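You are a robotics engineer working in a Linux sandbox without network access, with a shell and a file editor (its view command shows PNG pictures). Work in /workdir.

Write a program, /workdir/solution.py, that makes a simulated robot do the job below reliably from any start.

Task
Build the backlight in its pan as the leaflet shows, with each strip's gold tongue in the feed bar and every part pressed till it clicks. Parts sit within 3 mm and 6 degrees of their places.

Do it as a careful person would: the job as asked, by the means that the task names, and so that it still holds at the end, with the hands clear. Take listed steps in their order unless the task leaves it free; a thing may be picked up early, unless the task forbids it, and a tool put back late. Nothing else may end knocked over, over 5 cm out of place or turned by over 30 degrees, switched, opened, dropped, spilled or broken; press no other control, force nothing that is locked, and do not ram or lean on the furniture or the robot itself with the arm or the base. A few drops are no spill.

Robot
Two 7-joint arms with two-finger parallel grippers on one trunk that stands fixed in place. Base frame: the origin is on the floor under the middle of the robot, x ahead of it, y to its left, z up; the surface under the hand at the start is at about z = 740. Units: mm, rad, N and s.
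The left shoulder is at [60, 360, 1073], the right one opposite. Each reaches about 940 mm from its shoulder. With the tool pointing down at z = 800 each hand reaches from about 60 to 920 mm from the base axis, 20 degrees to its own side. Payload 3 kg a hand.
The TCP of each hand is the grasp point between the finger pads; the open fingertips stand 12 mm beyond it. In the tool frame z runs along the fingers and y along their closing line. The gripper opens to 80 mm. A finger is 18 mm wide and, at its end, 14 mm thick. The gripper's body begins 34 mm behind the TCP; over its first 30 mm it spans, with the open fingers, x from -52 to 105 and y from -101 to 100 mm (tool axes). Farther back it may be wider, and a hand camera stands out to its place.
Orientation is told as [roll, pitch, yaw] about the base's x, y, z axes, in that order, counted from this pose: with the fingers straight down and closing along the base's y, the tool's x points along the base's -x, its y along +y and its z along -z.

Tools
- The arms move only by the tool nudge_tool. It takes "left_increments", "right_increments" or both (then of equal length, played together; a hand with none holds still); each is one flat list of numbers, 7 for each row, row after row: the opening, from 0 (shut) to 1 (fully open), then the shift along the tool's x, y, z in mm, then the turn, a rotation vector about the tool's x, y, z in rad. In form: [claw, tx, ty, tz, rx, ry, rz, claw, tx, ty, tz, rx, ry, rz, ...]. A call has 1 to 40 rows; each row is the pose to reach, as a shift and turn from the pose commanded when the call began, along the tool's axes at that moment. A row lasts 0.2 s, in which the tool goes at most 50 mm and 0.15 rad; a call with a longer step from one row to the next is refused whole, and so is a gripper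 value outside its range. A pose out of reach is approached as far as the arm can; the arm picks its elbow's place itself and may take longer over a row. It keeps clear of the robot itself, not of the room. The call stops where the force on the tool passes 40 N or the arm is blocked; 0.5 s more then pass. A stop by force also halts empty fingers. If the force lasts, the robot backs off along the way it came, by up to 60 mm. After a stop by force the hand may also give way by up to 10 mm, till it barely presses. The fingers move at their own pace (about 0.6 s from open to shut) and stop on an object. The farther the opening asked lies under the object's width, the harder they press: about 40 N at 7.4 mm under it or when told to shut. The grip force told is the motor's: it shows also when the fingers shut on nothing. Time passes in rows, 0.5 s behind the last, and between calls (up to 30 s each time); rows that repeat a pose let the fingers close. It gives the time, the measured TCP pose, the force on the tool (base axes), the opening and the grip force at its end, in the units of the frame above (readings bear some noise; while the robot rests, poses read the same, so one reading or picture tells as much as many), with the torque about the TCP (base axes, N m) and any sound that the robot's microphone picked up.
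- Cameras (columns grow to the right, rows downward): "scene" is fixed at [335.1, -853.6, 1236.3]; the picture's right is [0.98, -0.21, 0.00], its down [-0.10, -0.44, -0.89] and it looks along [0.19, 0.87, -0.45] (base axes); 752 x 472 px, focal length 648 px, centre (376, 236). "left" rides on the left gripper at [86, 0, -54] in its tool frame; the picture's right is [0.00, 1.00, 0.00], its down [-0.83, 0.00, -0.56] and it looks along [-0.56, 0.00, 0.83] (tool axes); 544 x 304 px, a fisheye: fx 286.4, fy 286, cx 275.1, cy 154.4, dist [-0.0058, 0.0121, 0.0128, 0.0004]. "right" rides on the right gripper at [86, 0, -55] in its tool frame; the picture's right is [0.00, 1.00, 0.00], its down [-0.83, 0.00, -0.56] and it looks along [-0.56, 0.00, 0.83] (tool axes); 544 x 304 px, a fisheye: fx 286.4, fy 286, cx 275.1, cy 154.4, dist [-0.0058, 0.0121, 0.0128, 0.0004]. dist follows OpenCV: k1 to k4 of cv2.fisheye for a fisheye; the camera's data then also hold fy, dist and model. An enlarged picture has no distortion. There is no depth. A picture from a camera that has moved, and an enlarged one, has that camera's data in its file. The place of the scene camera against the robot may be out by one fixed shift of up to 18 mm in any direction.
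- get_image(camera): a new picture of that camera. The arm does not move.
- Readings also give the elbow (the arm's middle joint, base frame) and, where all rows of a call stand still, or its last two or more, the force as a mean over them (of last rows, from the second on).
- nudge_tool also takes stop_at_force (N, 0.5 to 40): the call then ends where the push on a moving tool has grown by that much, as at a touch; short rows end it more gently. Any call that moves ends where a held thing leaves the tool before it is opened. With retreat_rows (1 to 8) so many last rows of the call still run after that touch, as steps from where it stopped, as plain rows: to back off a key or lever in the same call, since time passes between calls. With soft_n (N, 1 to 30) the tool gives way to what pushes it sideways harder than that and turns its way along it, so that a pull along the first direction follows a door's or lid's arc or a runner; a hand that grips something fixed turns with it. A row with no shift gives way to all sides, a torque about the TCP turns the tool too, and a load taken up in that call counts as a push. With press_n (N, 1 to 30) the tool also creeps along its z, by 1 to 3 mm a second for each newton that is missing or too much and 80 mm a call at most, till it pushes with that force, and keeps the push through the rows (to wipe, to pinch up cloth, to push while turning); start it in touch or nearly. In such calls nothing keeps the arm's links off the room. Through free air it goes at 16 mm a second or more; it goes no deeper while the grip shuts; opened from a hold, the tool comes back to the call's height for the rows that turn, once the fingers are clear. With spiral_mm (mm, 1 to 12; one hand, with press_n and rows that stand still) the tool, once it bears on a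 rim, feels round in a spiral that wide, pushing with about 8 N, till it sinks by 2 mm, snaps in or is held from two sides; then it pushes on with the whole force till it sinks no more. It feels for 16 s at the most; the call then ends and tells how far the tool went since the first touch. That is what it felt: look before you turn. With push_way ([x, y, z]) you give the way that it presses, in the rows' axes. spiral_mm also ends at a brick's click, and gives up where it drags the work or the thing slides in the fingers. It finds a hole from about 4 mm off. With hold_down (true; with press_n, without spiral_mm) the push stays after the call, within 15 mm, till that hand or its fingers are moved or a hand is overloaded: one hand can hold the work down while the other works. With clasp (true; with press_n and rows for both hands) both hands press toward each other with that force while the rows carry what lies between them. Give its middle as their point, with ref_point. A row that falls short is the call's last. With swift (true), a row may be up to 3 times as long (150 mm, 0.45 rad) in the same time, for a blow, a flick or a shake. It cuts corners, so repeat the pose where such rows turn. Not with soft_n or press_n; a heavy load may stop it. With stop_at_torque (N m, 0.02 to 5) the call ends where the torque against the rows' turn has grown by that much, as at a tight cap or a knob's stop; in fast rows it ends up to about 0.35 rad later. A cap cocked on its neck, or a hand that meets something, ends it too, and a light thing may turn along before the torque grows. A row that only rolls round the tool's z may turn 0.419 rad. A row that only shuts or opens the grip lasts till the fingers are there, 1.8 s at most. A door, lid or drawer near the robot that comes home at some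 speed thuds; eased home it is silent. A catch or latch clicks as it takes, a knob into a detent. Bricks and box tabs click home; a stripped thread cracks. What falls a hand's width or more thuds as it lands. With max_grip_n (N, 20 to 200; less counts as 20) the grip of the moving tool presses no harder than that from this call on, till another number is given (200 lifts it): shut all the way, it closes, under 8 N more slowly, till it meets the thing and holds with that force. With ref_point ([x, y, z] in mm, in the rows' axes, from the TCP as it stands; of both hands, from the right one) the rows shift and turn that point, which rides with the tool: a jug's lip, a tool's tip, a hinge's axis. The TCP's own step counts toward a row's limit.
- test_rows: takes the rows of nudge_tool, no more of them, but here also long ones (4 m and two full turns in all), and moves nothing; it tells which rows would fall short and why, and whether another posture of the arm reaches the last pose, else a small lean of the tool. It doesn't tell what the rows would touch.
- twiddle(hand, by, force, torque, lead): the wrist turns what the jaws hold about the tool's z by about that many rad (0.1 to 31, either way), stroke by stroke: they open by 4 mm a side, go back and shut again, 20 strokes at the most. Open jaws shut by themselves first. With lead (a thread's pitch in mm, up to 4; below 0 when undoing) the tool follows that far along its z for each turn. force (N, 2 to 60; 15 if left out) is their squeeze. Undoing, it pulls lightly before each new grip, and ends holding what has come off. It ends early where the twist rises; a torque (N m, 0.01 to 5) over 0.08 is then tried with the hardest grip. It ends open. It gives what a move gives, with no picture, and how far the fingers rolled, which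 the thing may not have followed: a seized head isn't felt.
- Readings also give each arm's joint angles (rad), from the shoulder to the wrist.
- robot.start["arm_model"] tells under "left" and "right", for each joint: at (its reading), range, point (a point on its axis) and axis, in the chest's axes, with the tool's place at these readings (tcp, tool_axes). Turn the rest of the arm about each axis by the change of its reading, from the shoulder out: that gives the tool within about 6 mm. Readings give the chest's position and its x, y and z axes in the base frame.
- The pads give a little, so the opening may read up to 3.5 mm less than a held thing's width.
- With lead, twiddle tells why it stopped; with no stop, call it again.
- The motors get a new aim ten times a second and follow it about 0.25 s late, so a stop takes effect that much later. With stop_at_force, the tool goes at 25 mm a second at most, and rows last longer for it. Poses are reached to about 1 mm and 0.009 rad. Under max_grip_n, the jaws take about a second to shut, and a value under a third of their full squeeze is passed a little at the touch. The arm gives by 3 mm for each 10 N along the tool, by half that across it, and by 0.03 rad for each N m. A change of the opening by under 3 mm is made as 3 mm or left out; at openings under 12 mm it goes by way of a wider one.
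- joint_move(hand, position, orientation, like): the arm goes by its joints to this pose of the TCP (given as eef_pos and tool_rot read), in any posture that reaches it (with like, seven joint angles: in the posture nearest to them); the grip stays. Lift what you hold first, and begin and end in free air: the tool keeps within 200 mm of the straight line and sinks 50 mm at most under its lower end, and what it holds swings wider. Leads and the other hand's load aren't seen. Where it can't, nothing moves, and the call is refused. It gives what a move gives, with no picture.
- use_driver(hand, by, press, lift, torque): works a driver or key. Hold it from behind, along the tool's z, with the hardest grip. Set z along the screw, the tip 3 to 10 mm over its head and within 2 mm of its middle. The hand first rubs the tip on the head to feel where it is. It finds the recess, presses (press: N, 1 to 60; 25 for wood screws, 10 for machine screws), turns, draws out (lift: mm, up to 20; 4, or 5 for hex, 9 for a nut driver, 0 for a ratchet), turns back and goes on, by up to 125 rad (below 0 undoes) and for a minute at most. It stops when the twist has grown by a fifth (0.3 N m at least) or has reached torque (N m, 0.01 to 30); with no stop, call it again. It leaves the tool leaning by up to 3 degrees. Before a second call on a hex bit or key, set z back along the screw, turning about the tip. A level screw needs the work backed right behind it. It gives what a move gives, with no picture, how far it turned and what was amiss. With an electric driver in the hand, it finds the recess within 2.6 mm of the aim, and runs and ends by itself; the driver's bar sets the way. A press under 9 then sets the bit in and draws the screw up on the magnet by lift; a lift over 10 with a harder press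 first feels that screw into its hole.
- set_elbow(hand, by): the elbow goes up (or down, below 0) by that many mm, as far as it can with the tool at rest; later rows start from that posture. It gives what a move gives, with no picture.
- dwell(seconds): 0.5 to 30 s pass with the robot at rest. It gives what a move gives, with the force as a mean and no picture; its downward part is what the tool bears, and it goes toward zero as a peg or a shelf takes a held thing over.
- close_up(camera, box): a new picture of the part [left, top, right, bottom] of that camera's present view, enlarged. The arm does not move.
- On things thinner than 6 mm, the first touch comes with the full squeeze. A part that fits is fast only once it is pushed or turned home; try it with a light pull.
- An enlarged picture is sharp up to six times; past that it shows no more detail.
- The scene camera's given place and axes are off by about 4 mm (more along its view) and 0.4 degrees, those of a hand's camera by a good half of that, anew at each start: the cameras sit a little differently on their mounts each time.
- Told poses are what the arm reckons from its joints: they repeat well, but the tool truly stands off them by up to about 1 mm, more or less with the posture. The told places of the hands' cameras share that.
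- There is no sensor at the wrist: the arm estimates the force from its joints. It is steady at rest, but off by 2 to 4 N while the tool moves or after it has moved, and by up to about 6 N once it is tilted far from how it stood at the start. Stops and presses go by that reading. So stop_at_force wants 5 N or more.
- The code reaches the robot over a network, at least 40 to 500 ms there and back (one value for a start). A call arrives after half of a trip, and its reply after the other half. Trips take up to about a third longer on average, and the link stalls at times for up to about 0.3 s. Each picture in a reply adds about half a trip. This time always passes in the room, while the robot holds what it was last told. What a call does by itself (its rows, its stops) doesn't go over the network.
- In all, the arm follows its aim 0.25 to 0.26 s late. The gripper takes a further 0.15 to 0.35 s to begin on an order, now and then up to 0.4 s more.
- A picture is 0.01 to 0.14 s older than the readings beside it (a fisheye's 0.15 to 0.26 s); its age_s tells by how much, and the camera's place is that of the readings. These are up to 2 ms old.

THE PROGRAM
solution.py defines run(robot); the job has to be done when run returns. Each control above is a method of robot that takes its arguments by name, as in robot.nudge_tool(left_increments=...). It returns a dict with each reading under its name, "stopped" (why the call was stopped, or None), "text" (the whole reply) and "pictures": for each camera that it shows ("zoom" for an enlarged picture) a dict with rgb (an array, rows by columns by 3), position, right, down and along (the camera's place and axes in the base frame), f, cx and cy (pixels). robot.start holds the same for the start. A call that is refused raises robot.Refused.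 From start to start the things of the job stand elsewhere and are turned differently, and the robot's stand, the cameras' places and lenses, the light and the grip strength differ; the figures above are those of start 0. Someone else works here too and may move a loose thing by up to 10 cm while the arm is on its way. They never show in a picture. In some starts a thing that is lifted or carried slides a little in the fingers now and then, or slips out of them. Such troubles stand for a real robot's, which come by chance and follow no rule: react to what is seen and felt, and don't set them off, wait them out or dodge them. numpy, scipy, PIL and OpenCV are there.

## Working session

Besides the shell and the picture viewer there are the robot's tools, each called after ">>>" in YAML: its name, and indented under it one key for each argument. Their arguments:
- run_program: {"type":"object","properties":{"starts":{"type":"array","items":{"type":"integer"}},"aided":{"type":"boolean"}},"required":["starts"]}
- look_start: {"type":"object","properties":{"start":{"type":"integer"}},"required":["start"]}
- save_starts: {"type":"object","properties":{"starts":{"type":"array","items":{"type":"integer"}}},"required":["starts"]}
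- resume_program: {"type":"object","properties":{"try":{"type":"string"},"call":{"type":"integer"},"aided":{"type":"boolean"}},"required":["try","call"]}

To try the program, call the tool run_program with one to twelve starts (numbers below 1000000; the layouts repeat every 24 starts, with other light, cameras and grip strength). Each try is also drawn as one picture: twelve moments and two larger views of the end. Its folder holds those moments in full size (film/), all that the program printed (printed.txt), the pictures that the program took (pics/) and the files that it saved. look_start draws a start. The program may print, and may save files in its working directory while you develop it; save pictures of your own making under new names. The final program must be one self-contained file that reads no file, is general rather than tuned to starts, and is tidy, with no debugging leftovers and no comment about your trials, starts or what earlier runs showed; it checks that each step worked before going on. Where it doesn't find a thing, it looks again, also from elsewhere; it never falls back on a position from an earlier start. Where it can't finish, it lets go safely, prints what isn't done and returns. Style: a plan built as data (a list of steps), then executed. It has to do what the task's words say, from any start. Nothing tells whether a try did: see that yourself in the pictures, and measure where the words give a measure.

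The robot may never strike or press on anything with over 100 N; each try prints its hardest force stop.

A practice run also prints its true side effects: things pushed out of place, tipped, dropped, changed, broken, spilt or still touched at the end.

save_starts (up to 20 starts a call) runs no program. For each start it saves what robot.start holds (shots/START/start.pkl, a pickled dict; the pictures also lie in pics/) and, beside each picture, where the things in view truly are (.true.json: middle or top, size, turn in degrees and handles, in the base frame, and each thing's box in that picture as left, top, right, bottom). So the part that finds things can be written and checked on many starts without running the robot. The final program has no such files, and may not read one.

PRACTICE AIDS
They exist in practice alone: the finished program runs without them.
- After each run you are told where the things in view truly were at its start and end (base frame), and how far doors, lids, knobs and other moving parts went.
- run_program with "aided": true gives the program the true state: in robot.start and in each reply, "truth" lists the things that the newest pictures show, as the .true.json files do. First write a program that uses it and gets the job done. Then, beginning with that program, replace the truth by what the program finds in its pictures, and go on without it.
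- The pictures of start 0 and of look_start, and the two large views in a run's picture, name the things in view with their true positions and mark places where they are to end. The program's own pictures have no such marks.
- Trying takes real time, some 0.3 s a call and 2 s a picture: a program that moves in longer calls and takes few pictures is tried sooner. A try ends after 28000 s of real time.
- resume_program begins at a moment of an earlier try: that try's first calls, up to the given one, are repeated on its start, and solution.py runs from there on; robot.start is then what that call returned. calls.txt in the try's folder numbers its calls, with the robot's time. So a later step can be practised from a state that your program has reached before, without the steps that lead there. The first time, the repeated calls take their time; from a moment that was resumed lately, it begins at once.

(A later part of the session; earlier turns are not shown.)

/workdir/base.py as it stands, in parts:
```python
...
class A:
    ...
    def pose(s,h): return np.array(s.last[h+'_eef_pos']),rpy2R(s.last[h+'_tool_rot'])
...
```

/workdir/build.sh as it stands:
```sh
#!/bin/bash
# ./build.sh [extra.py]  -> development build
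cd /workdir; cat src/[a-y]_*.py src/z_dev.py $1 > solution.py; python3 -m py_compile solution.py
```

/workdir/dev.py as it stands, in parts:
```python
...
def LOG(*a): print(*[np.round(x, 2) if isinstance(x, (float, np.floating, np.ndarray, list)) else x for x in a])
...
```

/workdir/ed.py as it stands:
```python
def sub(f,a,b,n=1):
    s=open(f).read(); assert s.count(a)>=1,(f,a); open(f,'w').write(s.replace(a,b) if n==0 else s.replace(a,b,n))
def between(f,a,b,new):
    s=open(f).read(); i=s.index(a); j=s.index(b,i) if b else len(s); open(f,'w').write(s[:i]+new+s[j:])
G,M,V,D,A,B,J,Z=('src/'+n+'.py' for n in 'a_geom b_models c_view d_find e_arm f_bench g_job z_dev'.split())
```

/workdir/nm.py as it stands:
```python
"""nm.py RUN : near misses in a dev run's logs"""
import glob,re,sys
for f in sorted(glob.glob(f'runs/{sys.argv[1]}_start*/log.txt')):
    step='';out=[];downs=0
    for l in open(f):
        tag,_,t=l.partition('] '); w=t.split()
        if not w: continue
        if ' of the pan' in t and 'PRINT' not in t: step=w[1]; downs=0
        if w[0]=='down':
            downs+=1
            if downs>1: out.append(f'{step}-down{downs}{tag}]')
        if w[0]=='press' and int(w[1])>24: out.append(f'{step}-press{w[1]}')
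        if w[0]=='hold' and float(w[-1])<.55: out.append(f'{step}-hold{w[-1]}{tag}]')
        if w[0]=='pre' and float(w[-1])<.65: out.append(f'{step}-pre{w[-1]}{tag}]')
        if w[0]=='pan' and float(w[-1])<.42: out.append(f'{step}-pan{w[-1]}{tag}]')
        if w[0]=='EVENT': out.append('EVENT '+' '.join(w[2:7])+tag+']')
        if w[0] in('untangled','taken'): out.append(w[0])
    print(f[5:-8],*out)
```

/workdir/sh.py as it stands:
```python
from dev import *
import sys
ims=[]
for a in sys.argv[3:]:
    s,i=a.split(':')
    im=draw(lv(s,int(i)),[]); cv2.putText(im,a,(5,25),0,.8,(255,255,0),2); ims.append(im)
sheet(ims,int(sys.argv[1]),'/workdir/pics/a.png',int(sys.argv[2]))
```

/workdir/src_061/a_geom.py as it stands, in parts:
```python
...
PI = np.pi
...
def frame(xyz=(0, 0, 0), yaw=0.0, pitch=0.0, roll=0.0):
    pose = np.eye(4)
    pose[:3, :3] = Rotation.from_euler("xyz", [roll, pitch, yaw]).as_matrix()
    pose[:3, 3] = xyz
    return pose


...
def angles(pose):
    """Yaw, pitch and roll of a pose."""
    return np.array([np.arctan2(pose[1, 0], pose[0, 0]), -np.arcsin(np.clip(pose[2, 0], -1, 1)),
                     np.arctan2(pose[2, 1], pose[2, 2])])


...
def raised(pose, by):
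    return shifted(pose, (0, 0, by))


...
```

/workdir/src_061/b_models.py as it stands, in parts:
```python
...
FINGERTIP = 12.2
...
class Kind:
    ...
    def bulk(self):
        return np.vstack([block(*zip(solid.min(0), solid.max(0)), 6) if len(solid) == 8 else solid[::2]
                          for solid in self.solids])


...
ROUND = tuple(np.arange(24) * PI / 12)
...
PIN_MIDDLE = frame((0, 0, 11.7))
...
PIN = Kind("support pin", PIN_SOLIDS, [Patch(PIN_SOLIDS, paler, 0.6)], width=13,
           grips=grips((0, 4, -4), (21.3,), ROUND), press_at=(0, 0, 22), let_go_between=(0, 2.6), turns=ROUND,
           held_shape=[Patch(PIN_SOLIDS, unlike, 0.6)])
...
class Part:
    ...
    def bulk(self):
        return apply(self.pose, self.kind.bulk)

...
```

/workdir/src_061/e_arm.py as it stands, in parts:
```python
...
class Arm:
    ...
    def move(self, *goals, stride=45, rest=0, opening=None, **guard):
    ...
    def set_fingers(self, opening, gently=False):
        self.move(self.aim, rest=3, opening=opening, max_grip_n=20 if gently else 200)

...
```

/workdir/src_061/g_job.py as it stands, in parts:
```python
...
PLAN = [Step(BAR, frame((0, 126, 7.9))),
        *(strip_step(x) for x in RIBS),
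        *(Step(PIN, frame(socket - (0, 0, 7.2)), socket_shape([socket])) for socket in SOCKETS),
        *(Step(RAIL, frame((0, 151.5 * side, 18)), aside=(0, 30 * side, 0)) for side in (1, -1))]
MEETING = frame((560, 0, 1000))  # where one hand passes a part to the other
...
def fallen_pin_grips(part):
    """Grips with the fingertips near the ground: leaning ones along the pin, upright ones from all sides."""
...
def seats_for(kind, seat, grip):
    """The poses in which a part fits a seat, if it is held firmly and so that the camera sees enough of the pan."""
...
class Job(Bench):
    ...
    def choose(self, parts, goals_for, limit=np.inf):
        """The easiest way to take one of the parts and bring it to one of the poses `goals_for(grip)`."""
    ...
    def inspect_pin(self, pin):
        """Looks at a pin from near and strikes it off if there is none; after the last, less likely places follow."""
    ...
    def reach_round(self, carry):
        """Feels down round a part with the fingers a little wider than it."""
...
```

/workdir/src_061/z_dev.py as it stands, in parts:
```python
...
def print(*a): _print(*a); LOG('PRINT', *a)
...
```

>>> run_program:
  starts: [347,348,349,350,351,352,353,354,355,356,357,358]

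```text
start 347: the program ran to its end; ended at 834 s after 415 calls; force stops 0; side effects: none; picture: runs/062_start347/film.png
truly, at the start (base frame, mm): green feed bar middle [519.0, 40.0, 769.0], turned 0.0 degrees; short light strip middle [689.0, 104.0, 768.0], turned 0.0 degrees; short light strip middle [689.0, 150.0, 768.0], turned -180.0 degrees; short light strip middle [689.0, 196.0, 768.0], turned 0.0 degrees; short light strip middle [689.0, -284.0, 768.0], turned -180.0 degrees; white support pin middle [497.0, -153.0, 763.0], turned -30.0 degrees; white support pin middle [550.0, -35.0, 763.0], turned -6.0 degrees; white support pin middle [491.0, -303.0, 763.0], turned -159.0 degrees; white support pin middle [558.0, -108.0, 763.0], turned 172.0 degrees; white support pin middle [516.0, -374.0, 763.0], turned -138.0 degrees; black end rail middle [687.0, -332.0, 758.0], turned -90.0 degrees; black end rail middle [687.0, -378.0, 758.0], turned -90.0 degrees; blue screen spray middle [522.0, -440.0, 795.0], turned -90.0 degrees; green polish jar middle [522.0, 262.0, 769.0], turned -90.0 degrees; yellow swab tube middle [518.0, -498.0, 780.0], turned -90.0 degrees; backlight pan middle [685.0, -90.0, 765.0], turned -90.0 degrees
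truly, at the end (base frame, mm): green feed bar middle [685.0, 37.0, 765.0], turned 90.0 degrees; short light strip middle [613.0, -91.0, 768.0], turned -90.0 degrees; short light strip middle [661.0, -91.0, 768.0], turned -90.0 degrees; short light strip middle [709.0, -91.0, 768.0], turned -90.0 degrees; short light strip middle [757.0, -91.0, 768.0], turned -90.0 degrees; white support pin middle [733.0, -174.0, 768.0], turned -30.0 degrees; white support pin middle [685.0, -94.0, 768.0], turned -5.0 degrees; white support pin middle [637.0, -14.0, 768.0], turned -157.0 degrees; white support pin middle [733.0, -14.0, 768.0], turned 171.0 degrees; white support pin middle [637.0, -174.0, 768.0], turned 162.0 degrees; black end rail middle [685.0, 62.0, 776.0], turned -90.0 degrees; black end rail middle [685.0, -241.0, 776.0], turned 90.0 degrees; yellow swab tube middle [518.0, -498.0, 780.0], turned -90.0 degrees; blue screen spray middle [522.0, -440.0, 795.0], turned -90.0 degrees; red screen brush middle [518.0, 322.0, 785.0], turned -90.0 degrees; grey replacement remote middle [587.0, 555.0, 749.0], turned 2.0 degrees
Every part has clicked home.
seated 12 real 1065 cpu 30

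start 348: the program ran to its end; ended at 833 s after 437 calls; force stops 0; side effects: none; picture: runs/062_start348/film.png
truly, at the start (base frame, mm): green feed bar middle [369.0, 140.0, 769.0], turned 0.0 degrees; short light strip middle [539.0, 204.0, 768.0], turned 0.0 degrees; short light strip middle [539.0, 250.0, 768.0], turned 180.0 degrees; short light strip middle [539.0, 296.0, 768.0], turned 0.0 degrees; short light strip middle [539.0, -184.0, 768.0], turned 180.0 degrees; white support pin middle [406.0, -104.0, 763.0], turned 84.0 degrees; white support pin middle [382.0, -168.0, 763.0], turned -114.0 degrees; white support pin middle [342.0, -10.0, 763.0], turned 113.0 degrees; white support pin middle [406.0, 30.0, 763.0], turned 9.0 degrees; white support pin middle [377.0, 2.0, 763.0], turned 17.0 degrees; black end rail middle [537.0, -232.0, 758.0], turned -90.0 degrees; black end rail middle [537.0, -278.0, 758.0], turned -90.0 degrees; green polish jar middle [372.0, 362.0, 769.0], turned -90.0 degrees; red screen brush middle [368.0, 422.0, 785.0], turned -90.0 degrees; blue screen spray middle [372.0, -340.0, 795.0], turned -90.0 degrees; orange dust blower middle [682.0, -355.0, 792.0], turned -90.0 degrees
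truly, at the end (base frame, mm): green feed bar middle [535.0, 136.0, 765.0], turned 90.0 degrees; short light strip middle [463.0, 8.0, 768.0], turned -90.0 degrees; short light strip middle [511.0, 8.0, 768.0], turned -90.0 degrees; short light strip middle [607.0, 8.0, 768.0], turned -90.0 degrees; short light strip middle [559.0, 8.0, 768.0], turned -90.0 degrees; white support pin middle [583.0, -75.0, 768.0], turned 84.0 degrees; white support pin middle [487.0, -75.0, 768.0], turned -82.0 degrees; white support pin middle [535.0, 5.0, 768.0], turned 113.0 degrees; white support pin middle [583.0, 85.0, 768.0], turned 12.0 degrees; white support pin middle [487.0, 85.0, 768.0], turned -27.0 degrees; black end rail middle [535.0, 162.0, 776.0], turned -90.0 degrees; black end rail middle [535.0, -141.0, 776.0], turned -90.0 degrees; red screen brush middle [368.0, 422.0, 785.0], turned -90.0 degrees; yellow swab tube middle [368.0, -398.0, 780.0], turned -90.0 degrees; blue screen spray middle [372.0, -340.0, 795.0], turned -90.0 degrees; green polish jar middle [372.0, 362.0, 769.0], turned -90.0 degrees
end rail at (0, -152) of the pan: the right arm was stopped in row 6 (right hand): the held thing left the tool; the commanded pose is now the measured one
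Every part has clicked home.
seated 12 real 992 cpu 31

start 349: the program ran to its end; ended at 1542 s after 748 calls; force stops 0; side effects: bl pin4 on the floor; picture: runs/062_start349/film.png
truly, at the start (base frame, mm): green feed bar middle [519.0, 40.0, 769.0], turned 0.0 degrees; short light strip middle [689.0, 104.0, 768.0], turned 0.0 degrees; short light strip middle [689.0, 150.0, 768.0], turned 180.0 degrees; short light strip middle [689.0, 196.0, 768.0], turned 0.0 degrees; short light strip middle [689.0, -284.0, 768.0], turned 180.0 degrees; white support pin middle [543.0, -339.0, 763.0], turned 23.0 degrees; white support pin middle [543.0, -149.0, 763.0], turned 107.0 degrees; white support pin middle [554.0, -375.0, 763.0], turned -3.0 degrees; white support pin middle [514.0, -92.0, 763.0], turned 95.0 degrees; white support pin middle [469.0, -316.0, 746.0], turned -147.0 degrees; black end rail middle [687.0, -332.0, 758.0], turned -90.0 degrees; black end rail middle [687.0, -378.0, 758.0], turned -90.0 degrees; blue screen spray middle [522.0, -440.0, 795.0], turned -90.0 degrees; green polish jar middle [522.0, 262.0, 769.0], turned -90.0 degrees; red screen brush middle [518.0, 322.0, 785.0], turned -90.0 degrees; backlight pan middle [685.0, -90.0, 765.0], turned -90.0 degrees
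truly, at the end (base frame, mm): green feed bar middle [685.0, 36.0, 765.0], turned 90.0 degrees; short light strip middle [613.0, -92.0, 768.0], turned -90.0 degrees; short light strip middle [661.0, -92.0, 768.0], turned -90.0 degrees; short light strip middle [709.0, -92.0, 768.0], turned -90.0 degrees; short light strip middle [757.0, -92.0, 768.0], turned -90.0 degrees; white support pin middle [733.0, -175.0, 768.0], turned -7.0 degrees; white support pin middle [733.0, -15.0, 768.0], turned 106.0 degrees; white support pin middle [637.0, -15.0, 768.0], turned -33.0 degrees; white support pin middle [685.0, -95.0, 768.0], turned 49.0 degrees; white support pin middle [397.0, -321.0, 7.0], turned 119.0 degrees; black end rail middle [687.0, -332.0, 758.0], turned -90.0 degrees; black end rail middle [687.0, -378.0, 758.0], turned -90.0 degrees; yellow swab tube middle [518.0, -498.0, 780.0], turned -90.0 degrees; blue screen spray middle [522.0, -440.0, 795.0], turned -90.0 degrees; red screen brush middle [518.0, 322.0, 785.0], turned -90.0 degrees; grey replacement remote middle [587.0, 555.0, 749.0], turned 2.0 degrees
support pin at (-48, -85) of the pan: the fingers did not get hold of the support pin
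support pin at (-48, -85) of the pan: no support pin is to be seen
support pin at (-48, -85) of the pan: no support pin is to be seen
support pin at (-48, -85) of the pan: no support pin is to be seen
support pin at (-48, -85) of the pan: no support pin is to be seen
support pin at (-48, -85) of the pan: no support pin is to be seen
support pin at (-48, -85) of the pan: no support pin is to be seen
support pin at (-48, -85) of the pan: no support pin is to be seen
Not done: support pin at (-48, -85) of the pan; end rail at (0, 152) of the pan; end rail at (0, -152) of the pan
seated 9 real 1763 cpu 136

start 350: the program ran to its end; ended at 1030 s after 533 calls; force stops 0; side effects: none; picture: runs/062_start350/film.png
truly, at the start (base frame, mm): green feed bar middle [469.0, 140.0, 769.0], turned 0.0 degrees; short light strip middle [639.0, 204.0, 768.0], turned 0.0 degrees; short light strip middle [639.0, 250.0, 768.0], turned -180.0 degrees; short light strip middle [639.0, 296.0, 768.0], turned 0.0 degrees; short light strip middle [639.0, -184.0, 768.0], turned -180.0 degrees; white support pin middle [500.0, 74.0, 763.0], turned 43.0 degrees; white support pin middle [452.0, -111.0, 763.0], turned 104.0 degrees; white support pin middle [468.0, -283.0, 763.0], turned 53.0 degrees; white support pin middle [439.0, -23.0, 763.0], turned -43.0 degrees; white support pin middle [452.0, -82.0, 763.0], turned 60.0 degrees; black end rail middle [716.0, -240.0, 758.0], turned -88.0 degrees; black end rail middle [622.0, -280.0, 758.0], turned 93.0 degrees; green polish jar middle [472.0, 362.0, 769.0], turned -90.0 degrees; red screen brush middle [468.0, 422.0, 785.0], turned -90.0 degrees; screen care caddy middle [652.0, 435.0, 755.0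], turned -90.0 degrees; blue screen spray middle [472.0, -340.0, 795.0], turned -90.0 degrees
truly, at the end (base frame, mm): green feed bar middle [634.0, 136.0, 765.0], turned 91.0 degrees; short light strip middle [563.0, 7.0, 768.0], turned -90.0 degrees; short light strip middle [611.0, 8.0, 768.0], turned -90.0 degrees; short light strip middle [707.0, 8.0, 768.0], turned -90.0 degrees; short light strip middle [659.0, 8.0, 768.0], turned -90.0 degrees; white support pin middle [587.0, -75.0, 768.0], turned 87.0 degrees; white support pin middle [635.0, 5.0, 768.0], turned 105.0 degrees; white support pin middle [586.0, 85.0, 768.0], turned 129.0 degrees; white support pin middle [682.0, 85.0, 768.0], turned -44.0 degrees; white support pin middle [683.0, -75.0, 768.0], turned 2.0 degrees; black end rail middle [635.0, -142.0, 776.0], turned -90.0 degrees; black end rail middle [634.0, 161.0, 776.0], turned 90.0 degrees; red screen brush middle [468.0, 422.0, 785.0], turned -90.0 degrees; yellow swab tube middle [468.0, -398.0, 780.0], turned -90.0 degrees; blue screen spray middle [472.0, -340.0, 795.0], turned -90.0 degrees; green polish jar middle [472.0, 362.0, 769.0], turned -90.0 degrees
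light strip at (24, -2) of the pan: the left arm was stopped in row 11 (left hand): the held thing left the tool; the commanded pose is now the measured one
support pin at (-48, -85) of the pan: no support pin is to be seen
Every part has clicked home.
seated 12 real 1161 cpu 53

start 351: the program ran to its end; ended at 712 s after 388 calls; force stops 0; side effects: none; picture: runs/062_start351/film.png
truly, at the start (base frame, mm): green feed bar middle [419.0, 40.0, 769.0], turned 0.0 degrees; short light strip middle [589.0, 104.0, 768.0], turned 0.0 degrees; short light strip middle [589.0, 150.0, 768.0], turned 180.0 degrees; short light strip middle [589.0, 196.0, 768.0], turned 0.0 degrees; short light strip middle [589.0, -284.0, 768.0], turned 180.0 degrees; white support pin middle [384.0, -214.0, 763.0], turned -179.0 degrees; white support pin middle [411.0, -205.0, 763.0], turned -87.0 degrees; white support pin middle [456.0, -384.0, 763.0], turned 126.0 degrees; white support pin middle [434.0, -83.0, 763.0], turned 38.0 degrees; white support pin middle [461.0, -234.0, 763.0], turned 135.0 degrees; black end rail middle [587.0, -332.0, 758.0], turned -90.0 degrees; black end rail middle [587.0, -378.0, 758.0], turned -90.0 degrees; blue screen spray middle [422.0, -440.0, 795.0], turned -90.0 degrees; green polish jar middle [422.0, 262.0, 769.0], turned -90.0 degrees; yellow swab tube middle [418.0, -498.0, 780.0], turned -90.0 degrees; red screen brush middle [418.0, 322.0, 785.0], turned -90.0 degrees
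truly, at the end (base frame, mm): green feed bar middle [584.0, 36.0, 765.0], turned -90.0 degrees; short light strip middle [512.0, -92.0, 768.0], turned -90.0 degrees; short light strip middle [560.0, -92.0, 768.0], turned -90.0 degrees; short light strip middle [608.0, -92.0, 768.0], turned -90.0 degrees; short light strip middle [656.0, -92.0, 768.0], turned -90.0 degrees; white support pin middle [584.0, -95.0, 768.0], turned -179.0 degrees; white support pin middle [536.0, -15.0, 768.0], turned -27.0 degrees; white support pin middle [536.0, -175.0, 768.0], turned -145.0 degrees; white support pin middle [632.0, -15.0, 768.0], turned 39.0 degrees; white support pin middle [632.0, -175.0, 768.0], turned 135.0 degrees; black end rail middle [584.0, 62.0, 776.0], turned -90.0 degrees; black end rail middle [585.0, -241.0, 776.0], turned 90.0 degrees; blue screen spray middle [422.0, -440.0, 795.0], turned -90.0 degrees; yellow swab tube middle [418.0, -498.0, 780.0], turned -90.0 degrees; red screen brush middle [418.0, 322.0, 785.0], turned -90.0 degrees; grey replacement remote middle [487.0, 555.0, 749.0], turned 2.0 degrees
Every part has clicked home.
seated 12 real 885 cpu 30

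start 352: the program ran to its end; ended at 972 s after 447 calls; force stops 0; side effects: none; picture: runs/062_start352/film.png
truly, at the start (base frame, mm): green feed bar middle [419.0, 90.0, 769.0], turned 0.0 degrees; short light strip middle [589.0, 154.0, 768.0], turned 0.0 degrees; short light strip middle [589.0, 200.0, 768.0], turned -180.0 degrees; short light strip middle [589.0, 246.0, 768.0], turned 0.0 degrees; short light strip middle [589.0, -234.0, 768.0], turned -180.0 degrees; white support pin middle [387.0, -314.0, 763.0], turned -148.0 degrees; white support pin middle [462.0, -292.0, 763.0], turned 171.0 degrees; white support pin middle [453.0, -336.0, 763.0], turned 168.0 degrees; white support pin middle [442.0, -49.0, 763.0], turned 7.0 degrees; white support pin middle [412.0, -33.0, 763.0], turned 161.0 degrees; black end rail middle [587.0, -282.0, 758.0], turned -90.0 degrees; black end rail middle [587.0, -328.0, 758.0], turned -90.0 degrees; green polish jar middle [422.0, 312.0, 769.0], turned -90.0 degrees; screen care caddy middle [602.0, 385.0, 755.0], turned -90.0 degrees; red screen brush middle [418.0, 372.0, 785.0], turned -90.0 degrees; backlight pan middle [585.0, -40.0, 765.0], turned -90.0 degrees
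truly, at the end (base frame, mm): green feed bar middle [584.0, 87.0, 765.0], turned -90.0 degrees; short light strip middle [512.0, -41.0, 768.0], turned -90.0 degrees; short light strip middle [560.0, -41.0, 768.0], turned -90.0 degrees; short light strip middle [608.0, -41.0, 768.0], turned -90.0 degrees; short light strip middle [656.0, -41.0, 768.0], turned -90.0 degrees; white support pin middle [536.0, 36.0, 768.0], turned -86.0 degrees; white support pin middle [584.0, -44.0, 768.0], turned 154.0 degrees; white support pin middle [537.0, -124.0, 768.0], turned 23.0 degrees; white support pin middle [632.0, 36.0, 768.0], turned 7.0 degrees; white support pin middle [633.0, -124.0, 768.0], turned 160.0 degrees; black end rail middle [584.0, 112.0, 776.0], turned -90.0 degrees; black end rail middle [585.0, -191.0, 776.0], turned -90.0 degrees; yellow swab tube middle [418.0, -448.0, 780.0], turned -90.0 degrees; blue screen spray middle [422.0, -390.0, 795.0], turned -90.0 degrees; red screen brush middle [418.0, 372.0, 785.0], turned -90.0 degrees; green polish jar middle [422.0, 312.0, 769.0], turned -90.0 degrees
support pin at (-48, -85) of the pan: the support pin is no longer where it was seen
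Every part has clicked home.
seated 12 real 1123 cpu 39

start 353: the program ran to its end; ended at 678 s after 373 calls; force stops 0; side effects: none; picture: runs/062_start353/film.png
truly, at the start (base frame, mm): green feed bar middle [419.0, 40.0, 769.0], turned 0.0 degrees; short light strip middle [589.0, 104.0, 768.0], turned 0.0 degrees; short light strip middle [589.0, 150.0, 768.0], turned 180.0 degrees; short light strip middle [589.0, 196.0, 768.0], turned 0.0 degrees; short light strip middle [589.0, -284.0, 768.0], turned 180.0 degrees; white support pin middle [388.0, 59.0, 763.0], turned -114.0 degrees; white support pin middle [419.0, -80.0, 763.0], turned -137.0 degrees; white support pin middle [461.0, -54.0, 763.0], turned -88.0 degrees; white support pin middle [384.0, -87.0, 763.0], turned 110.0 degrees; white support pin middle [427.0, -347.0, 763.0], turned 137.0 degrees; black end rail middle [587.0, -332.0, 758.0], turned -90.0 degrees; black end rail middle [587.0, -378.0, 758.0], turned -90.0 degrees; blue screen spray middle [422.0, -440.0, 795.0], turned -90.0 degrees; green polish jar middle [422.0, 262.0, 769.0], turned -90.0 degrees; red screen brush middle [418.0, 322.0, 785.0], turned -90.0 degrees; purple screen cloth middle [563.0, -500.0, 759.0], its own corners [[495.0, -409.0, 759.0], [568.0, -492.0, 741.0], [616.0, -546.0, 741.0], [591.0, -397.0, 740.0]], 24% lying open
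truly, at the end (base frame, mm): green feed bar middle [585.0, 36.0, 765.0], turned -90.0 degrees; short light strip middle [513.0, -91.0, 768.0], turned -90.0 degrees; short light strip middle [657.0, -92.0, 768.0], turned -90.0 degrees; short light strip middle [609.0, -92.0, 768.0], turned -90.0 degrees; short light strip middle [561.0, -91.0, 768.0], turned -90.0 degrees; white support pin middle [537.0, -14.0, 768.0], turned -115.0 degrees; white support pin middle [633.0, -175.0, 768.0], turned -137.0 degrees; white support pin middle [633.0, -15.0, 768.0], turned -84.0 degrees; white support pin middle [585.0, -95.0, 768.0], turned 111.0 degrees; white support pin middle [537.0, -174.0, 768.0], turned 95.0 degrees; black end rail middle [585.0, 62.0, 776.0], turned -90.0 degrees; black end rail middle [585.0, -241.0, 776.0], turned -90.0 degrees; blue screen spray middle [422.0, -440.0, 795.0], turned -90.0 degrees; yellow swab tube middle [418.0, -498.0, 780.0], turned -90.0 degrees; red screen brush middle [418.0, 322.0, 785.0], turned -90.0 degrees; grey replacement remote middle [487.0, 555.0, 749.0], turned 2.0 degrees
Every part has clicked home.
seated 12 real 836 cpu 28

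start 354: the program ran to its end; ended at 760 s after 382 calls; force stops 0; side effects: none; picture: runs/062_start354/film.png
truly, at the start (base frame, mm): green feed bar middle [319.0, 140.0, 769.0], turned 0.0 degrees; short light strip middle [489.0, 204.0, 768.0], turned 0.0 degrees; short light strip middle [489.0, 250.0, 768.0], turned 180.0 degrees; short light strip middle [489.0, 296.0, 768.0], turned 0.0 degrees; short light strip middle [489.0, -184.0, 768.0], turned 180.0 degrees; white support pin middle [319.0, 7.0, 763.0], turned -4.0 degrees; white support pin middle [342.0, -103.0, 763.0], turned -137.0 degrees; white support pin middle [319.0, -249.0, 763.0], turned 68.0 degrees; white support pin middle [371.0, -253.0, 763.0], turned -162.0 degrees; white support pin middle [304.0, -75.0, 763.0], turned 130.0 degrees; black end rail middle [487.0, -232.0, 758.0], turned -90.0 degrees; black end rail middle [487.0, -278.0, 758.0], turned -90.0 degrees; backlight leaflet middle [732.0, 10.0, 885.0], turned -90.0 degrees; green job board middle [557.0, 10.0, 752.0], turned -90.0 degrees; orange dust blower middle [632.0, -355.0, 792.0], turned -90.0 degrees; backlight pan middle [485.0, 10.0, 765.0], turned -90.0 degrees
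truly, at the end (base frame, mm): green feed bar middle [485.0, 137.0, 765.0], turned 90.0 degrees; short light strip middle [460.0, 9.0, 768.0], turned -90.0 degrees; short light strip middle [508.0, 9.0, 768.0], turned -90.0 degrees; short light strip middle [556.0, 9.0, 768.0], turned -90.0 degrees; short light strip middle [412.0, 9.0, 768.0], turned -90.0 degrees; white support pin middle [484.0, 6.0, 768.0], turned -49.0 degrees; white support pin middle [533.0, 86.0, 768.0], turned -137.0 degrees; white support pin middle [436.0, -74.0, 768.0], turned 113.0 degrees; white support pin middle [532.0, -74.0, 768.0], turned -175.0 degrees; white support pin middle [437.0, 86.0, 768.0], turned 100.0 degrees; black end rail middle [485.0, 162.0, 776.0], turned -90.0 degrees; black end rail middle [484.0, -141.0, 776.0], turned 90.0 degrees; red screen brush middle [318.0, 422.0, 785.0], turned -90.0 degrees; yellow swab tube middle [318.0, -398.0, 780.0], turned -90.0 degrees; blue screen spray middle [322.0, -340.0, 795.0], turned -90.0 degrees; green polish jar middle [322.0, 362.0, 769.0], turned -90.0 degrees
Every part has clicked home.
seated 12 real 924 cpu 29

start 355: the program ran to its end; ended at 755 s after 388 calls; force stops 0; side effects: none; picture: runs/062_start355/film.png
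truly, at the start (base frame, mm): green feed bar middle [519.0, 140.0, 769.0], turned 0.0 degrees; short light strip middle [689.0, 204.0, 768.0], turned 0.0 degrees; short light strip middle [689.0, 250.0, 768.0], turned 180.0 degrees; short light strip middle [689.0, 296.0, 768.0], turned 0.0 degrees; short light strip middle [689.0, -184.0, 768.0], turned 180.0 degrees; white support pin middle [507.0, 10.0, 763.0], turned -168.0 degrees; white support pin middle [563.0, 116.0, 763.0], turned 121.0 degrees; white support pin middle [560.0, 60.0, 763.0], turned -174.0 degrees; white support pin middle [536.0, -233.0, 763.0], turned -61.0 degrees; white support pin middle [559.0, -12.0, 763.0], turned -33.0 degrees; black end rail middle [687.0, -232.0, 758.0], turned -90.0 degrees; black end rail middle [687.0, -278.0, 758.0], turned -90.0 degrees; green polish jar middle [522.0, 362.0, 769.0], turned -90.0 degrees; red screen brush middle [518.0, 422.0, 785.0], turned -90.0 degrees; backlight pan middle [685.0, 10.0, 765.0], turned -90.0 degrees; blue screen spray middle [522.0, -340.0, 795.0], turned -90.0 degrees
truly, at the end (base frame, mm): green feed bar middle [685.0, 135.0, 765.0], turned 90.0 degrees; short light strip middle [661.0, 7.0, 768.0], turned -90.0 degrees; short light strip middle [709.0, 8.0, 768.0], turned -90.0 degrees; short light strip middle [757.0, 8.0, 768.0], turned -90.0 degrees; short light strip middle [613.0, 7.0, 768.0], turned -90.0 degrees; white support pin middle [637.0, 84.0, 768.0], turned 177.0 degrees; white support pin middle [733.0, 85.0, 768.0], turned 120.0 degrees; white support pin middle [685.0, 4.0, 768.0], turned -173.0 degrees; white support pin middle [638.0, -76.0, 768.0], turned -15.0 degrees; white support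 pin middle [734.0, -75.0, 768.0], turned -33.0 degrees; black end rail middle [684.0, 161.0, 776.0], turned -90.0 degrees; black end rail middle [686.0, -142.0, 776.0], turned 90.0 degrees; red screen brush middle [518.0, 422.0, 785.0], turned -90.0 degrees; yellow swab tube middle [518.0, -398.0, 780.0], turned -90.0 degrees; blue screen spray middle [522.0, -340.0, 795.0], turned -90.0 degrees; green polish jar middle [522.0, 362.0, 769.0], turned -90.0 degrees
Every part has clicked home.
seated 12 real 939 cpu 28

start 356: the program ran to its end; ended at 1357 s after 644 calls; force stops 0; side effects: none; picture: runs/062_start356/film.png
truly, at the start (base frame, mm): green feed bar middle [419.0, 90.0, 769.0], turned 0.0 degrees; short light strip middle [589.0, 154.0, 768.0], turned 0.0 degrees; short light strip middle [589.0, 200.0, 768.0], turned -180.0 degrees; short light strip middle [589.0, 246.0, 768.0], turned 0.0 degrees; short light strip middle [589.0, -234.0, 768.0], turned -180.0 degrees; white support pin middle [425.0, 214.0, 763.0], turned -114.0 degrees; white support pin middle [467.0, -282.0, 763.0], turned -90.0 degrees; white support pin middle [390.0, -233.0, 763.0], turned -101.0 degrees; white support pin middle [396.0, -283.0, 763.0], turned 175.0 degrees; white support pin middle [387.0, -337.0, 763.0], turned -165.0 degrees; black end rail middle [587.0, -282.0, 758.0], turned -90.0 degrees; black end rail middle [587.0, -328.0, 758.0], turned -90.0 degrees; blue screen spray middle [422.0, -390.0, 795.0], turned -90.0 degrees; screen care caddy middle [602.0, 385.0, 755.0], turned -90.0 degrees; green polish jar middle [422.0, 312.0, 769.0], turned -90.0 degrees; yellow swab tube middle [418.0, -448.0, 780.0], turned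 -90.0 degrees
truly, at the end (base frame, mm): green feed bar middle [585.0, 86.0, 765.0], turned -90.0 degrees; short light strip middle [513.0, -42.0, 768.0], turned -90.0 degrees; short light strip middle [561.0, -42.0, 768.0], turned -90.0 degrees; short light strip middle [657.0, -42.0, 768.0], turned -90.0 degrees; short light strip middle [609.0, -42.0, 768.0], turned -90.0 degrees; white support pin middle [633.0, 35.0, 768.0], turned -158.0 degrees; white support pin middle [633.0, -125.0, 768.0], turned -104.0 degrees; white support pin middle [537.0, -125.0, 768.0], turned -116.0 degrees; white support pin middle [585.0, -45.0, 768.0], turned 115.0 degrees; white support pin middle [537.0, 35.0, 768.0], turned -102.0 degrees; black end rail middle [585.0, 111.0, 776.0], turned 90.0 degrees; black end rail middle [585.0, -192.0, 776.0], turned 90.0 degrees; yellow swab tube middle [418.0, -448.0, 780.0], turned -90.0 degrees; blue screen spray middle [422.0, -390.0, 795.0], turned -90.0 degrees; red screen brush middle [418.0, 372.0, 785.0], turned -90.0 degrees; green polish jar middle [422.0, 312.0, 769.0], turned -90.0 degrees
support pin at (-48, 75) of the pan: no support pin is to be seen
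end rail at (0, 152) of the pan: the right arm was stopped in row 13 (right hand): the held thing left the tool; the commanded pose is now the measured one
end rail at (0, 152) of the pan: the end rail lay upside down
Every part has clicked home.
seated 12 real 1580 cpu 60

start 357: the program ran to its end; ended at 882 s after 460 calls; force stops 0; side effects: none; picture: runs/062_start357/film.png
truly, at the start (base frame, mm): green feed bar middle [319.0, 140.0, 769.0], turned 0.0 degrees; short light strip middle [489.0, 204.0, 768.0], turned 0.0 degrees; short light strip middle [489.0, 250.0, 768.0], turned 180.0 degrees; short light strip middle [489.0, 296.0, 768.0], turned 0.0 degrees; short light strip middle [489.0, -184.0, 768.0], turned 180.0 degrees; white support pin middle [287.0, 116.0, 763.0], turned -25.0 degrees; white support pin middle [352.0, -259.0, 763.0], turned 22.0 degrees; white support pin middle [284.0, 76.0, 763.0], turned 84.0 degrees; white support pin middle [328.0, -93.0, 763.0], turned 107.0 degrees; white support pin middle [287.0, -47.0, 763.0], turned -174.0 degrees; black end rail middle [487.0, -232.0, 758.0], turned -90.0 degrees; black end rail middle [487.0, -278.0, 758.0], turned -90.0 degrees; orange dust blower middle [632.0, -355.0, 792.0], turned -90.0 degrees; screen care caddy middle [502.0, 435.0, 755.0], turned -90.0 degrees; backlight leaflet middle [732.0, 10.0, 885.0], turned -90.0 degrees; purple screen cloth middle [463.0, -400.0, 759.0], its own corners [[395.0, -309.0, 759.0], [468.0, -392.0, 741.0], [516.0, -446.0, 741.0], [491.0, -297.0, 740.0]], 24% lying open
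truly, at the end (base frame, mm): green feed bar middle [485.0, 136.0, 765.0], turned 90.0 degrees; short light strip middle [413.0, 8.0, 768.0], turned -90.0 degrees; short light strip middle [509.0, 8.0, 768.0], turned -90.0 degrees; short light strip middle [557.0, 8.0, 768.0], turned -90.0 degrees; short light strip middle [461.0, 8.0, 768.0], turned -90.0 degrees; white support pin middle [533.0, -75.0, 768.0], turned -10.0 degrees; white support pin middle [437.0, 85.0, 768.0], turned -9.0 degrees; white support pin middle [533.0, 85.0, 768.0], turned 82.0 degrees; white support pin middle [485.0, 5.0, 768.0], turned -166.0 degrees; white support pin middle [437.0, -75.0, 768.0], turned -173.0 degrees; black end rail middle [485.0, 162.0, 776.0], turned -90.0 degrees; black end rail middle [485.0, -141.0, 776.0], turned -90.0 degrees; red screen brush middle [318.0, 422.0, 785.0], turned -90.0 degrees; yellow swab tube middle [318.0, -398.0, 780.0], turned -90.0 degrees; blue screen spray middle [322.0, -340.0, 795.0], turned -90.0 degrees; green polish jar middle [322.0, 362.0, 769.0], turned -90.0 degrees
support pin at (48, 75) of the pan: the right arm was stopped in row 11 (right hand): the held thing left the tool; the commanded pose is now the measured one
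support pin at (-48, -85) of the pan: no support pin is to be seen
Every part has clicked home.
seated 12 real 1096 cpu 35

start 358: the program ran to its end; ended at 1160 s after 532 calls; force stops 0; side effects: none; picture: runs/062_start358/film.png
truly, at the start (base frame, mm): green feed bar middle [469.0, 90.0, 769.0], turned 0.0 degrees; short light strip middle [639.0, 154.0, 768.0], turned 0.0 degrees; short light strip middle [639.0, 200.0, 768.0], turned -180.0 degrees; short light strip middle [639.0, 246.0, 768.0], turned 0.0 degrees; short light strip middle [639.0, -234.0, 768.0], turned -180.0 degrees; white support pin middle [499.0, -172.0, 763.0], turned 137.0 degrees; white support pin middle [456.0, -159.0, 763.0], turned 93.0 degrees; white support pin middle [452.0, -314.0, 763.0], turned 86.0 degrees; white support pin middle [445.0, -30.0, 763.0], turned 42.0 degrees; white support pin middle [507.0, -42.0, 763.0], turned -94.0 degrees; black end rail middle [637.0, -282.0, 758.0], turned -90.0 degrees; black end rail middle [637.0, -328.0, 758.0], turned -90.0 degrees; screen care caddy middle [652.0, 385.0, 755.0], turned -90.0 degrees; green polish jar middle [472.0, 312.0, 769.0], turned -90.0 degrees; red screen brush middle [468.0, 372.0, 785.0], turned -90.0 degrees; blue screen spray middle [472.0, -390.0, 795.0], turned -90.0 degrees
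truly, at the end (base frame, mm): green feed bar middle [635.0, 87.0, 765.0], turned 90.0 degrees; short light strip middle [563.0, -42.0, 768.0], turned -90.0 degrees; short light strip middle [611.0, -41.0, 768.0], turned -90.0 degrees; short light strip middle [659.0, -41.0, 768.0], turned -90.0 degrees; short light strip middle [707.0, -41.0, 768.0], turned -90.0 degrees; white support pin middle [587.0, 35.0, 768.0], turned 118.0 degrees; white support pin middle [683.0, -124.0, 768.0], turned 94.0 degrees; white support pin middle [587.0, -125.0, 768.0], turned 13.0 degrees; white support pin middle [635.0, -44.0, 768.0], turned 43.0 degrees; white support pin middle [683.0, 36.0, 768.0], turned -95.0 degrees; black end rail middle [635.0, 112.0, 776.0], turned -90.0 degrees; black end rail middle [636.0, -191.0, 776.0], turned -90.0 degrees; yellow swab tube middle [468.0, -448.0, 780.0], turned -90.0 degrees; blue screen spray middle [472.0, -390.0, 795.0], turned -90.0 degrees; red screen brush middle [468.0, 372.0, 785.0], turned -90.0 degrees; green polish jar middle [472.0, 312.0, 769.0], turned -90.0 degrees
support pin at (48, -85) of the pan: the right arm was stopped in row 6 (right hand): the held thing left the tool; the commanded pose is now the measured one
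Every part has clicked home.
seated 12 real 1220 cpu 47
```

```bash
cd /workdir; cp final_048.py solution.py; python3 nm.py 062; for r in 062_start349 053_start325 061_start338; do echo == $r; grep -vE "parked|spots" runs/$r/log.txt | grep -E -A7 "option.*\[-2(1[0-9]|2[0-9])\." | cut -c1-150; grep -E "  pin \[-2[12]" runs/$r/log.txt | cut -c1-100; done
```

```text
062_start347 pin-down2[v46 c282] pin-down3[v47 c289] pin-down2[v50 c317] pin-down3[v51 c324] pin-down4[v52 c328]
062_start348 untangled pin-down2[v42 c212] pin-down3[v43 c219] pin-press30 untangled
062_start349 pin-press30 EVENT thud, thud None[v48 c313] untangled untangled
062_start350 EVENT None stopped in row 11[v24 c104] taken pin-hold0.51[v78 c471] pin-down2[v78 c473]
062_start351 pin-hold0.48[v49 c320]
062_start352 pin-pre0.01[v48 c303] pin-hold0.53[v69 c389] pin-down2[v69 c393] untangled
062_start353 pin-down2[v44 c239] pin-press30 pin-press30
062_start354 pin-down2[v44 c246] untangled untangled
062_start355 untangled
062_start356 pin-press30 pin-down2[v70 c414] EVENT None stopped in row 13[v71 c433] untangled rail-down2[v85 c495] rail-down3[v86 c503] rail-down4[v87 c511] rail-down5[v88 c516] rail-down6[v89 c524] rail-down7[v90 c529] rail-down8[v91 c535] rail-down9[v92 c542] rail-down10[v93 c550] taken untangled
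062_start357 EVENT None stopped in row 11[v40 c205] untangled untangled untangled pin-down2[v83 c392]
062_start358 EVENT None stopped in row 6[v42 c237] untangled pin-down2[v72 c399] untangled pin-hold0.54[v77 c446] pin-down2[v81 c476]
== 062_start349
[v47 c302]   option 32.11 right [-6.7 11.7] [-216.2  -224.95    1.2     0.06   -0.  ] [-160.   -265.     13.2     0.79   -0.  ]
[v48 c305]   pre [ 0.52 -0.3  -0.07 -0.    0.    0.  ] 0.97
[v48 c312]   at [-0.73  0.49 -0.09  3.   -1.99  3.45]
[v48 c313] EVENT nudge_tool thud, thud None
[v48 c313]   joints right [-0.02  0.4   0.08  2.63 -0.22  0.11  0.22]
[v48 c313]   gripped 0.0 [-0.01  0.3   0.1  -0.   -0.   -0.  ]
[v48 c314] PRINT support pin at (-48, -85) of the pan: the fingers did not get hold of the support pin
[v58 c336]   pan [ 0.5   0.33  0.    0.    0.   -2.79] 0.82
[v35 c195]   pin [-217.89 -225.84   -5.5 ] [-0.55  0.84  0.  ] 0.89
== 053_start325
[v143 c744]   option 30.51 right [-6.7 11.7] [-217.67 -224.17    1.2     0.06   -0.  ] [-160.   -265.     13.2     0.79    0.  ]
[v144 c747]   pre [ 0.4  -0.35 -0.14  0.    0.   -0.  ] 1.0
[v144 c753]   at [-0.08  0.01 -0.03 -3.    4.   -1.88]
[v144 c754]   joints right [ 0.05  0.4   0.03  2.62 -0.13  0.12  0.15]
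[v144 c754]   gripped 14.6 [-0.    0.01  0.   -0.    0.   -0.  ]
[v146 c765]   pin [-163.82 -268.33    6.5 ] [-0.98 -0.2   0.  ] 0.99
[v146 c765]   option 31.18 right [-6.7 11.7] [-163.82 -268.33   13.2     2.29    0.  ] [-160.     20.     13.2     1.58   -0.  ]
[v147 c769]   pre [ 0.39 -0.68  0.24  0.    0.   -0.  ] 0.98
[v35 c198]   pin [-215.95 -224.87   -5.5 ] [-0.55  0.84  0.  ] 0.95
[v56 c273]   pin [-216.83 -224.07   -5.5 ] [-0.55  0.84  0.  ] 0.95
[v79 c337]   pin [-216.8  -224.02   -5.5 ] [-0.55  0.84  0.  ] 0.93
[v104 c507]   pin [-217.58 -223.78   -5.5 ] [-0.55  0.83  0.  ] 0.93
[v131 c640]   pin [-216.81 -224.1    -5.5 ] [-0.55  0.83  0.  ] 0.94
== 061_start338
[v48 c310]   option 25.37 right [-9.24 11.3 ] [-219.28 -134.09    3.74   -0.04    0.4 ] [-159.6    20.     15.74    0.      0.4 ]
[v49 c313]   pre [ 0.39  0.54 -0.1  -0.    0.   -0.  ] 0.95
[v49 c317]   at [-0.24  0.45  0.35  5.8  -5.01 -4.28]
[v49 c318]   joints right [-1.3  -0.59  2.08  2.81  1.24  0.86 -0.39]
[v49 c318]   gripped 12.2 [ 0.    0.45 -0.   -0.77  0.01  1.85]
[v51 c329]   pin [-159.4   19.8    6.5] [-1.   -0.02  0.  ] 0.92
[v51 c329]   option 8.69 right [-9.31 15.54] [-163.24   19.74   15.81   -3.13    0.85] [-169.38  -35.     23.27    0.     -0.32]
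[v52 c333]   pre [ 0.13  0.02 -0.12 -0.   -0.    0.  ] 0.72
[v35 c190]   pin [-220.73 -134.19   -5.5 ] [-1.    0.04  0.  ] 0.9
```

```bash
cd /workdir; export OMP_NUM_THREADS=1 OPENBLAS_NUM_THREADS=1; python3 sh.py 3 450 062_349:34 062_349:35 062_349:48 053_325:34 053_325:144 061_338:34; for f in runs/0*_start*/log.txt; do n=${f#*start}; n=${n%/*}; if [ $((n%24)) = 13 ]; then grep -E -A5 "option.*\] \[-21[0-9]\." $f | grep -E "option|gripped" | cut -c1-100 | sed "s|^|${f:5:12} |"; fi; done
```

```text
017_start13/ [v194 c655]   option 60.27 right [-6.69 11.27] [-211.02 -243.17    1.3     1.48    0.  ] [-161.16 -2
018_start109 [v47 c300]   option 29.23 right [-6.7  14.88] [-218.8  -224.31    1.2    -0.22   -0.  ] [-160.   -26
018_start109 [v48 c314]   gripped 14.4 [-0.1   0.33 -0.    0.   -0.    0.  ]
018_start109 [v50 c327]   option 11.39 right [-9.56 14.47] [-159.16 -263.06   16.06    0.81    0.75] [-169.86 -21
028_start157 [v62 c303]   option 80.36 right [-6.7 15.6] [-219.81 -223.46    1.2    -0.47    0.  ] [-160.   -260.
045_start301 [v47 c286]   option 30.55 right [-6.7  13.95] [-219.92 -225.7     1.2     0.06   -0.  ] [-163.18 -26
045_start301 [v48 c294]   gripped 0.0 [ 0.09  0.13  0.1   0.   -0.    0.  ]
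047_start301 [v45 c274]   option 32.38 right [-6.7 11.7] [-215.79 -225.22    1.2     0.06   -0.  ] [-160.   -265.
047_start301 [v46 c285]   gripped 14.4 [-0.   0.2  0.2 -0.   0.   0. ]
053_start325 [v143 c744]   option 30.51 right [-6.7 11.7] [-217.67 -224.17    1.2     0.06   -0.  ] [-160.   -265
053_start325 [v144 c754]   gripped 14.6 [-0.    0.01  0.   -0.    0.   -0.  ]
062_start349 [v47 c302]   option 32.11 right [-6.7 11.7] [-216.2  -224.95    1.2     0.06   -0.  ] [-160.   -265.
062_start349 [v48 c313]   gripped 0.0 [-0.01  0.3   0.1  -0.   -0.   -0.  ]
```

View /workdir/pics/a.png

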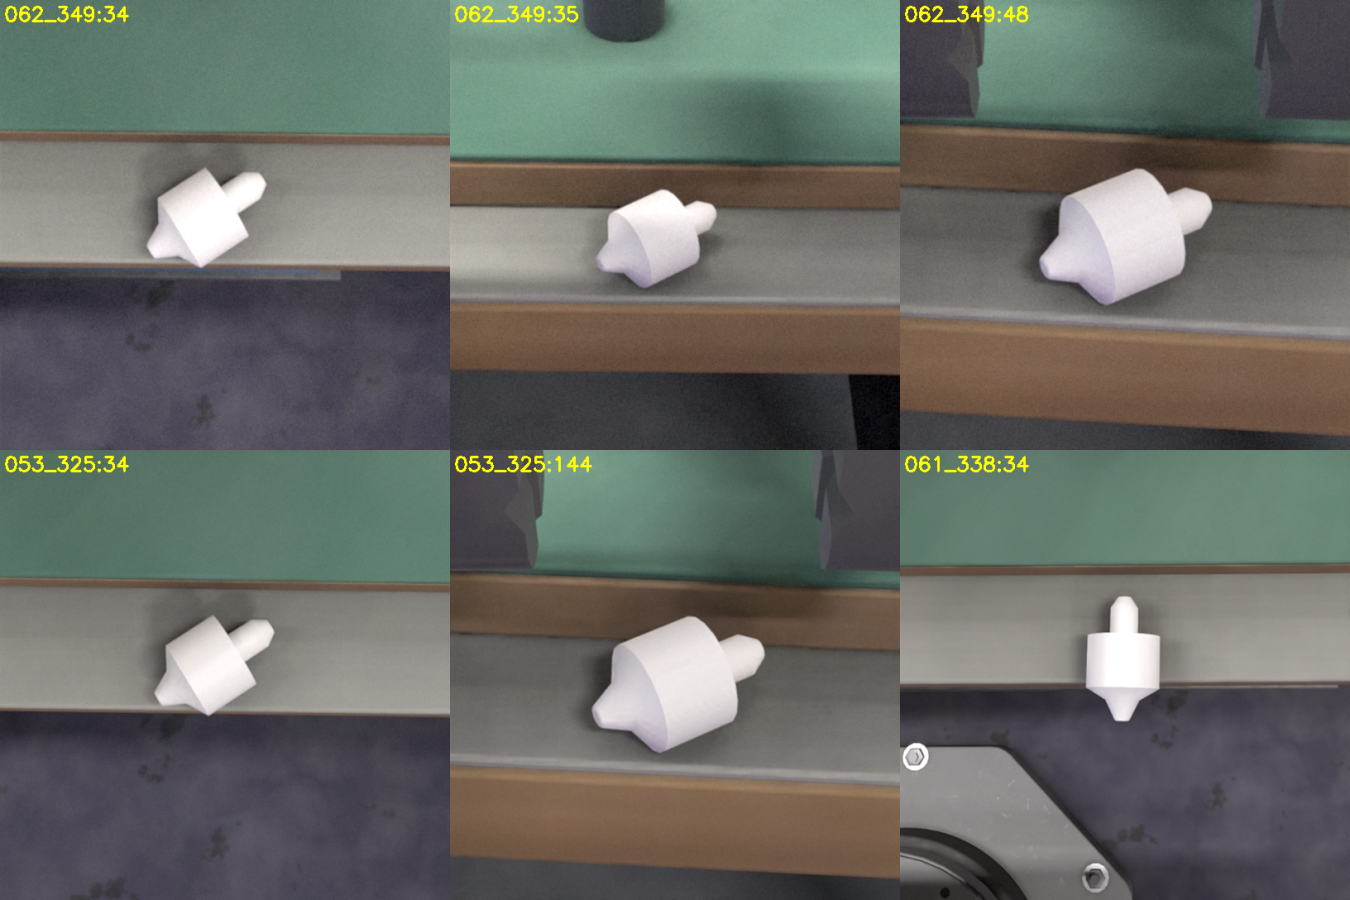

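```bash
cd /workdir; export OMP_NUM_THREADS=1 OPENBLAS_NUM_THREADS=1; cat > e10.py <<'E'
from ed import *
between(J,'def fallen_pin_grips(part):','def seats_for(','''def fallen_pin_grips(part):
    """Grips near the ground: leaning ones along the pin and upright ones, though not gladly aslant on its ends."""
    middle = part.pose @ PIN_MIDDLE
    heading = np.arctan2(middle[1, 2], middle[0, 2])
    room = middle[2, 3] - part.bulk[:, 2].min() - 1
    ways = [(yaw, lean, 4.5 * np.sin(2 * lean), 0) for yaw in (0, PI) for lean in (-0.4, -0.25, 0.4, 0.75, 0.85)]
    ways += itertools.product(ROUND, [0], (0, 4.5, -4.5), (0, 4))
    ways += itertools.product((0, PI), [0], (8.5, -8.5), [0])
    found = []
    for yaw, lean, x, rise in ways:
        z = (room - rise - (9 - abs(x)) * abs(np.sin(lean))) / np.cos(lean) - FINGERTIP
        cost = 4 * (abs(np.sin(yaw)) + abs(np.sin(2 * yaw)) + rise) + (x / 5.5) ** 4
        if abs(np.sin(yaw)) > 0.8:  # the pads meet its ends first, and may spin it out
            slant = PIN_MIDDLE[2, 3] * abs(np.cos(yaw))
            cost += slant ** 2 + max(abs(x) + slant - 7, 0) ** 2
        found.append((inv(part.pose) @ frame(middle[:3, 3], heading + yaw, lean) @ frame((-x, 0, -z)), cost))
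    return found


''')
E
python3 e10.py
cat > x_ledge.py <<'E'
def main(job):
    job.done = PLAN[:9]
    pin = Part(PIN, job.pan @ frame((-216, -225, -17))); job.loose = [pin]
    for x, y, yaw in [(0, 0, 0), (-1, -1, .05), (-1, 1, .05), (1, -1.2, -.05), (0, 1.2, -.05), (-1.2, 0, .08), (0, 0, 0)]:
        LOG('CASE', x, y, yaw)
        job.inspect_pin(pin); job.tried = []
        if not job.loose: print('lost'); return
        carry = job.choose([pin], lambda grip: [MEETING @ inv(grip)])
        LOG('rel', np.degrees(angles(carry.pick)[0] - np.arctan2(pin.pose[1, 2], pin.pose[0, 2])) % 180, (inv(carry.pick) @ pin.pose @ PIN_MIDDLE)[:3, 3])
        carry.grip = carry.grip @ frame((x, y, 0), yaw)
        job.reach_round(carry); arm = carry.arm
        arm.set_fingers(0, gently=True); print('width', arm.width)
        arm.set_fingers(arm.width + 6); arm.move(raised(arm.aim, 30), stride=5)
E
python3 mkres.py 062_349 47 x_ledge.py
```

```text
(no output)
```

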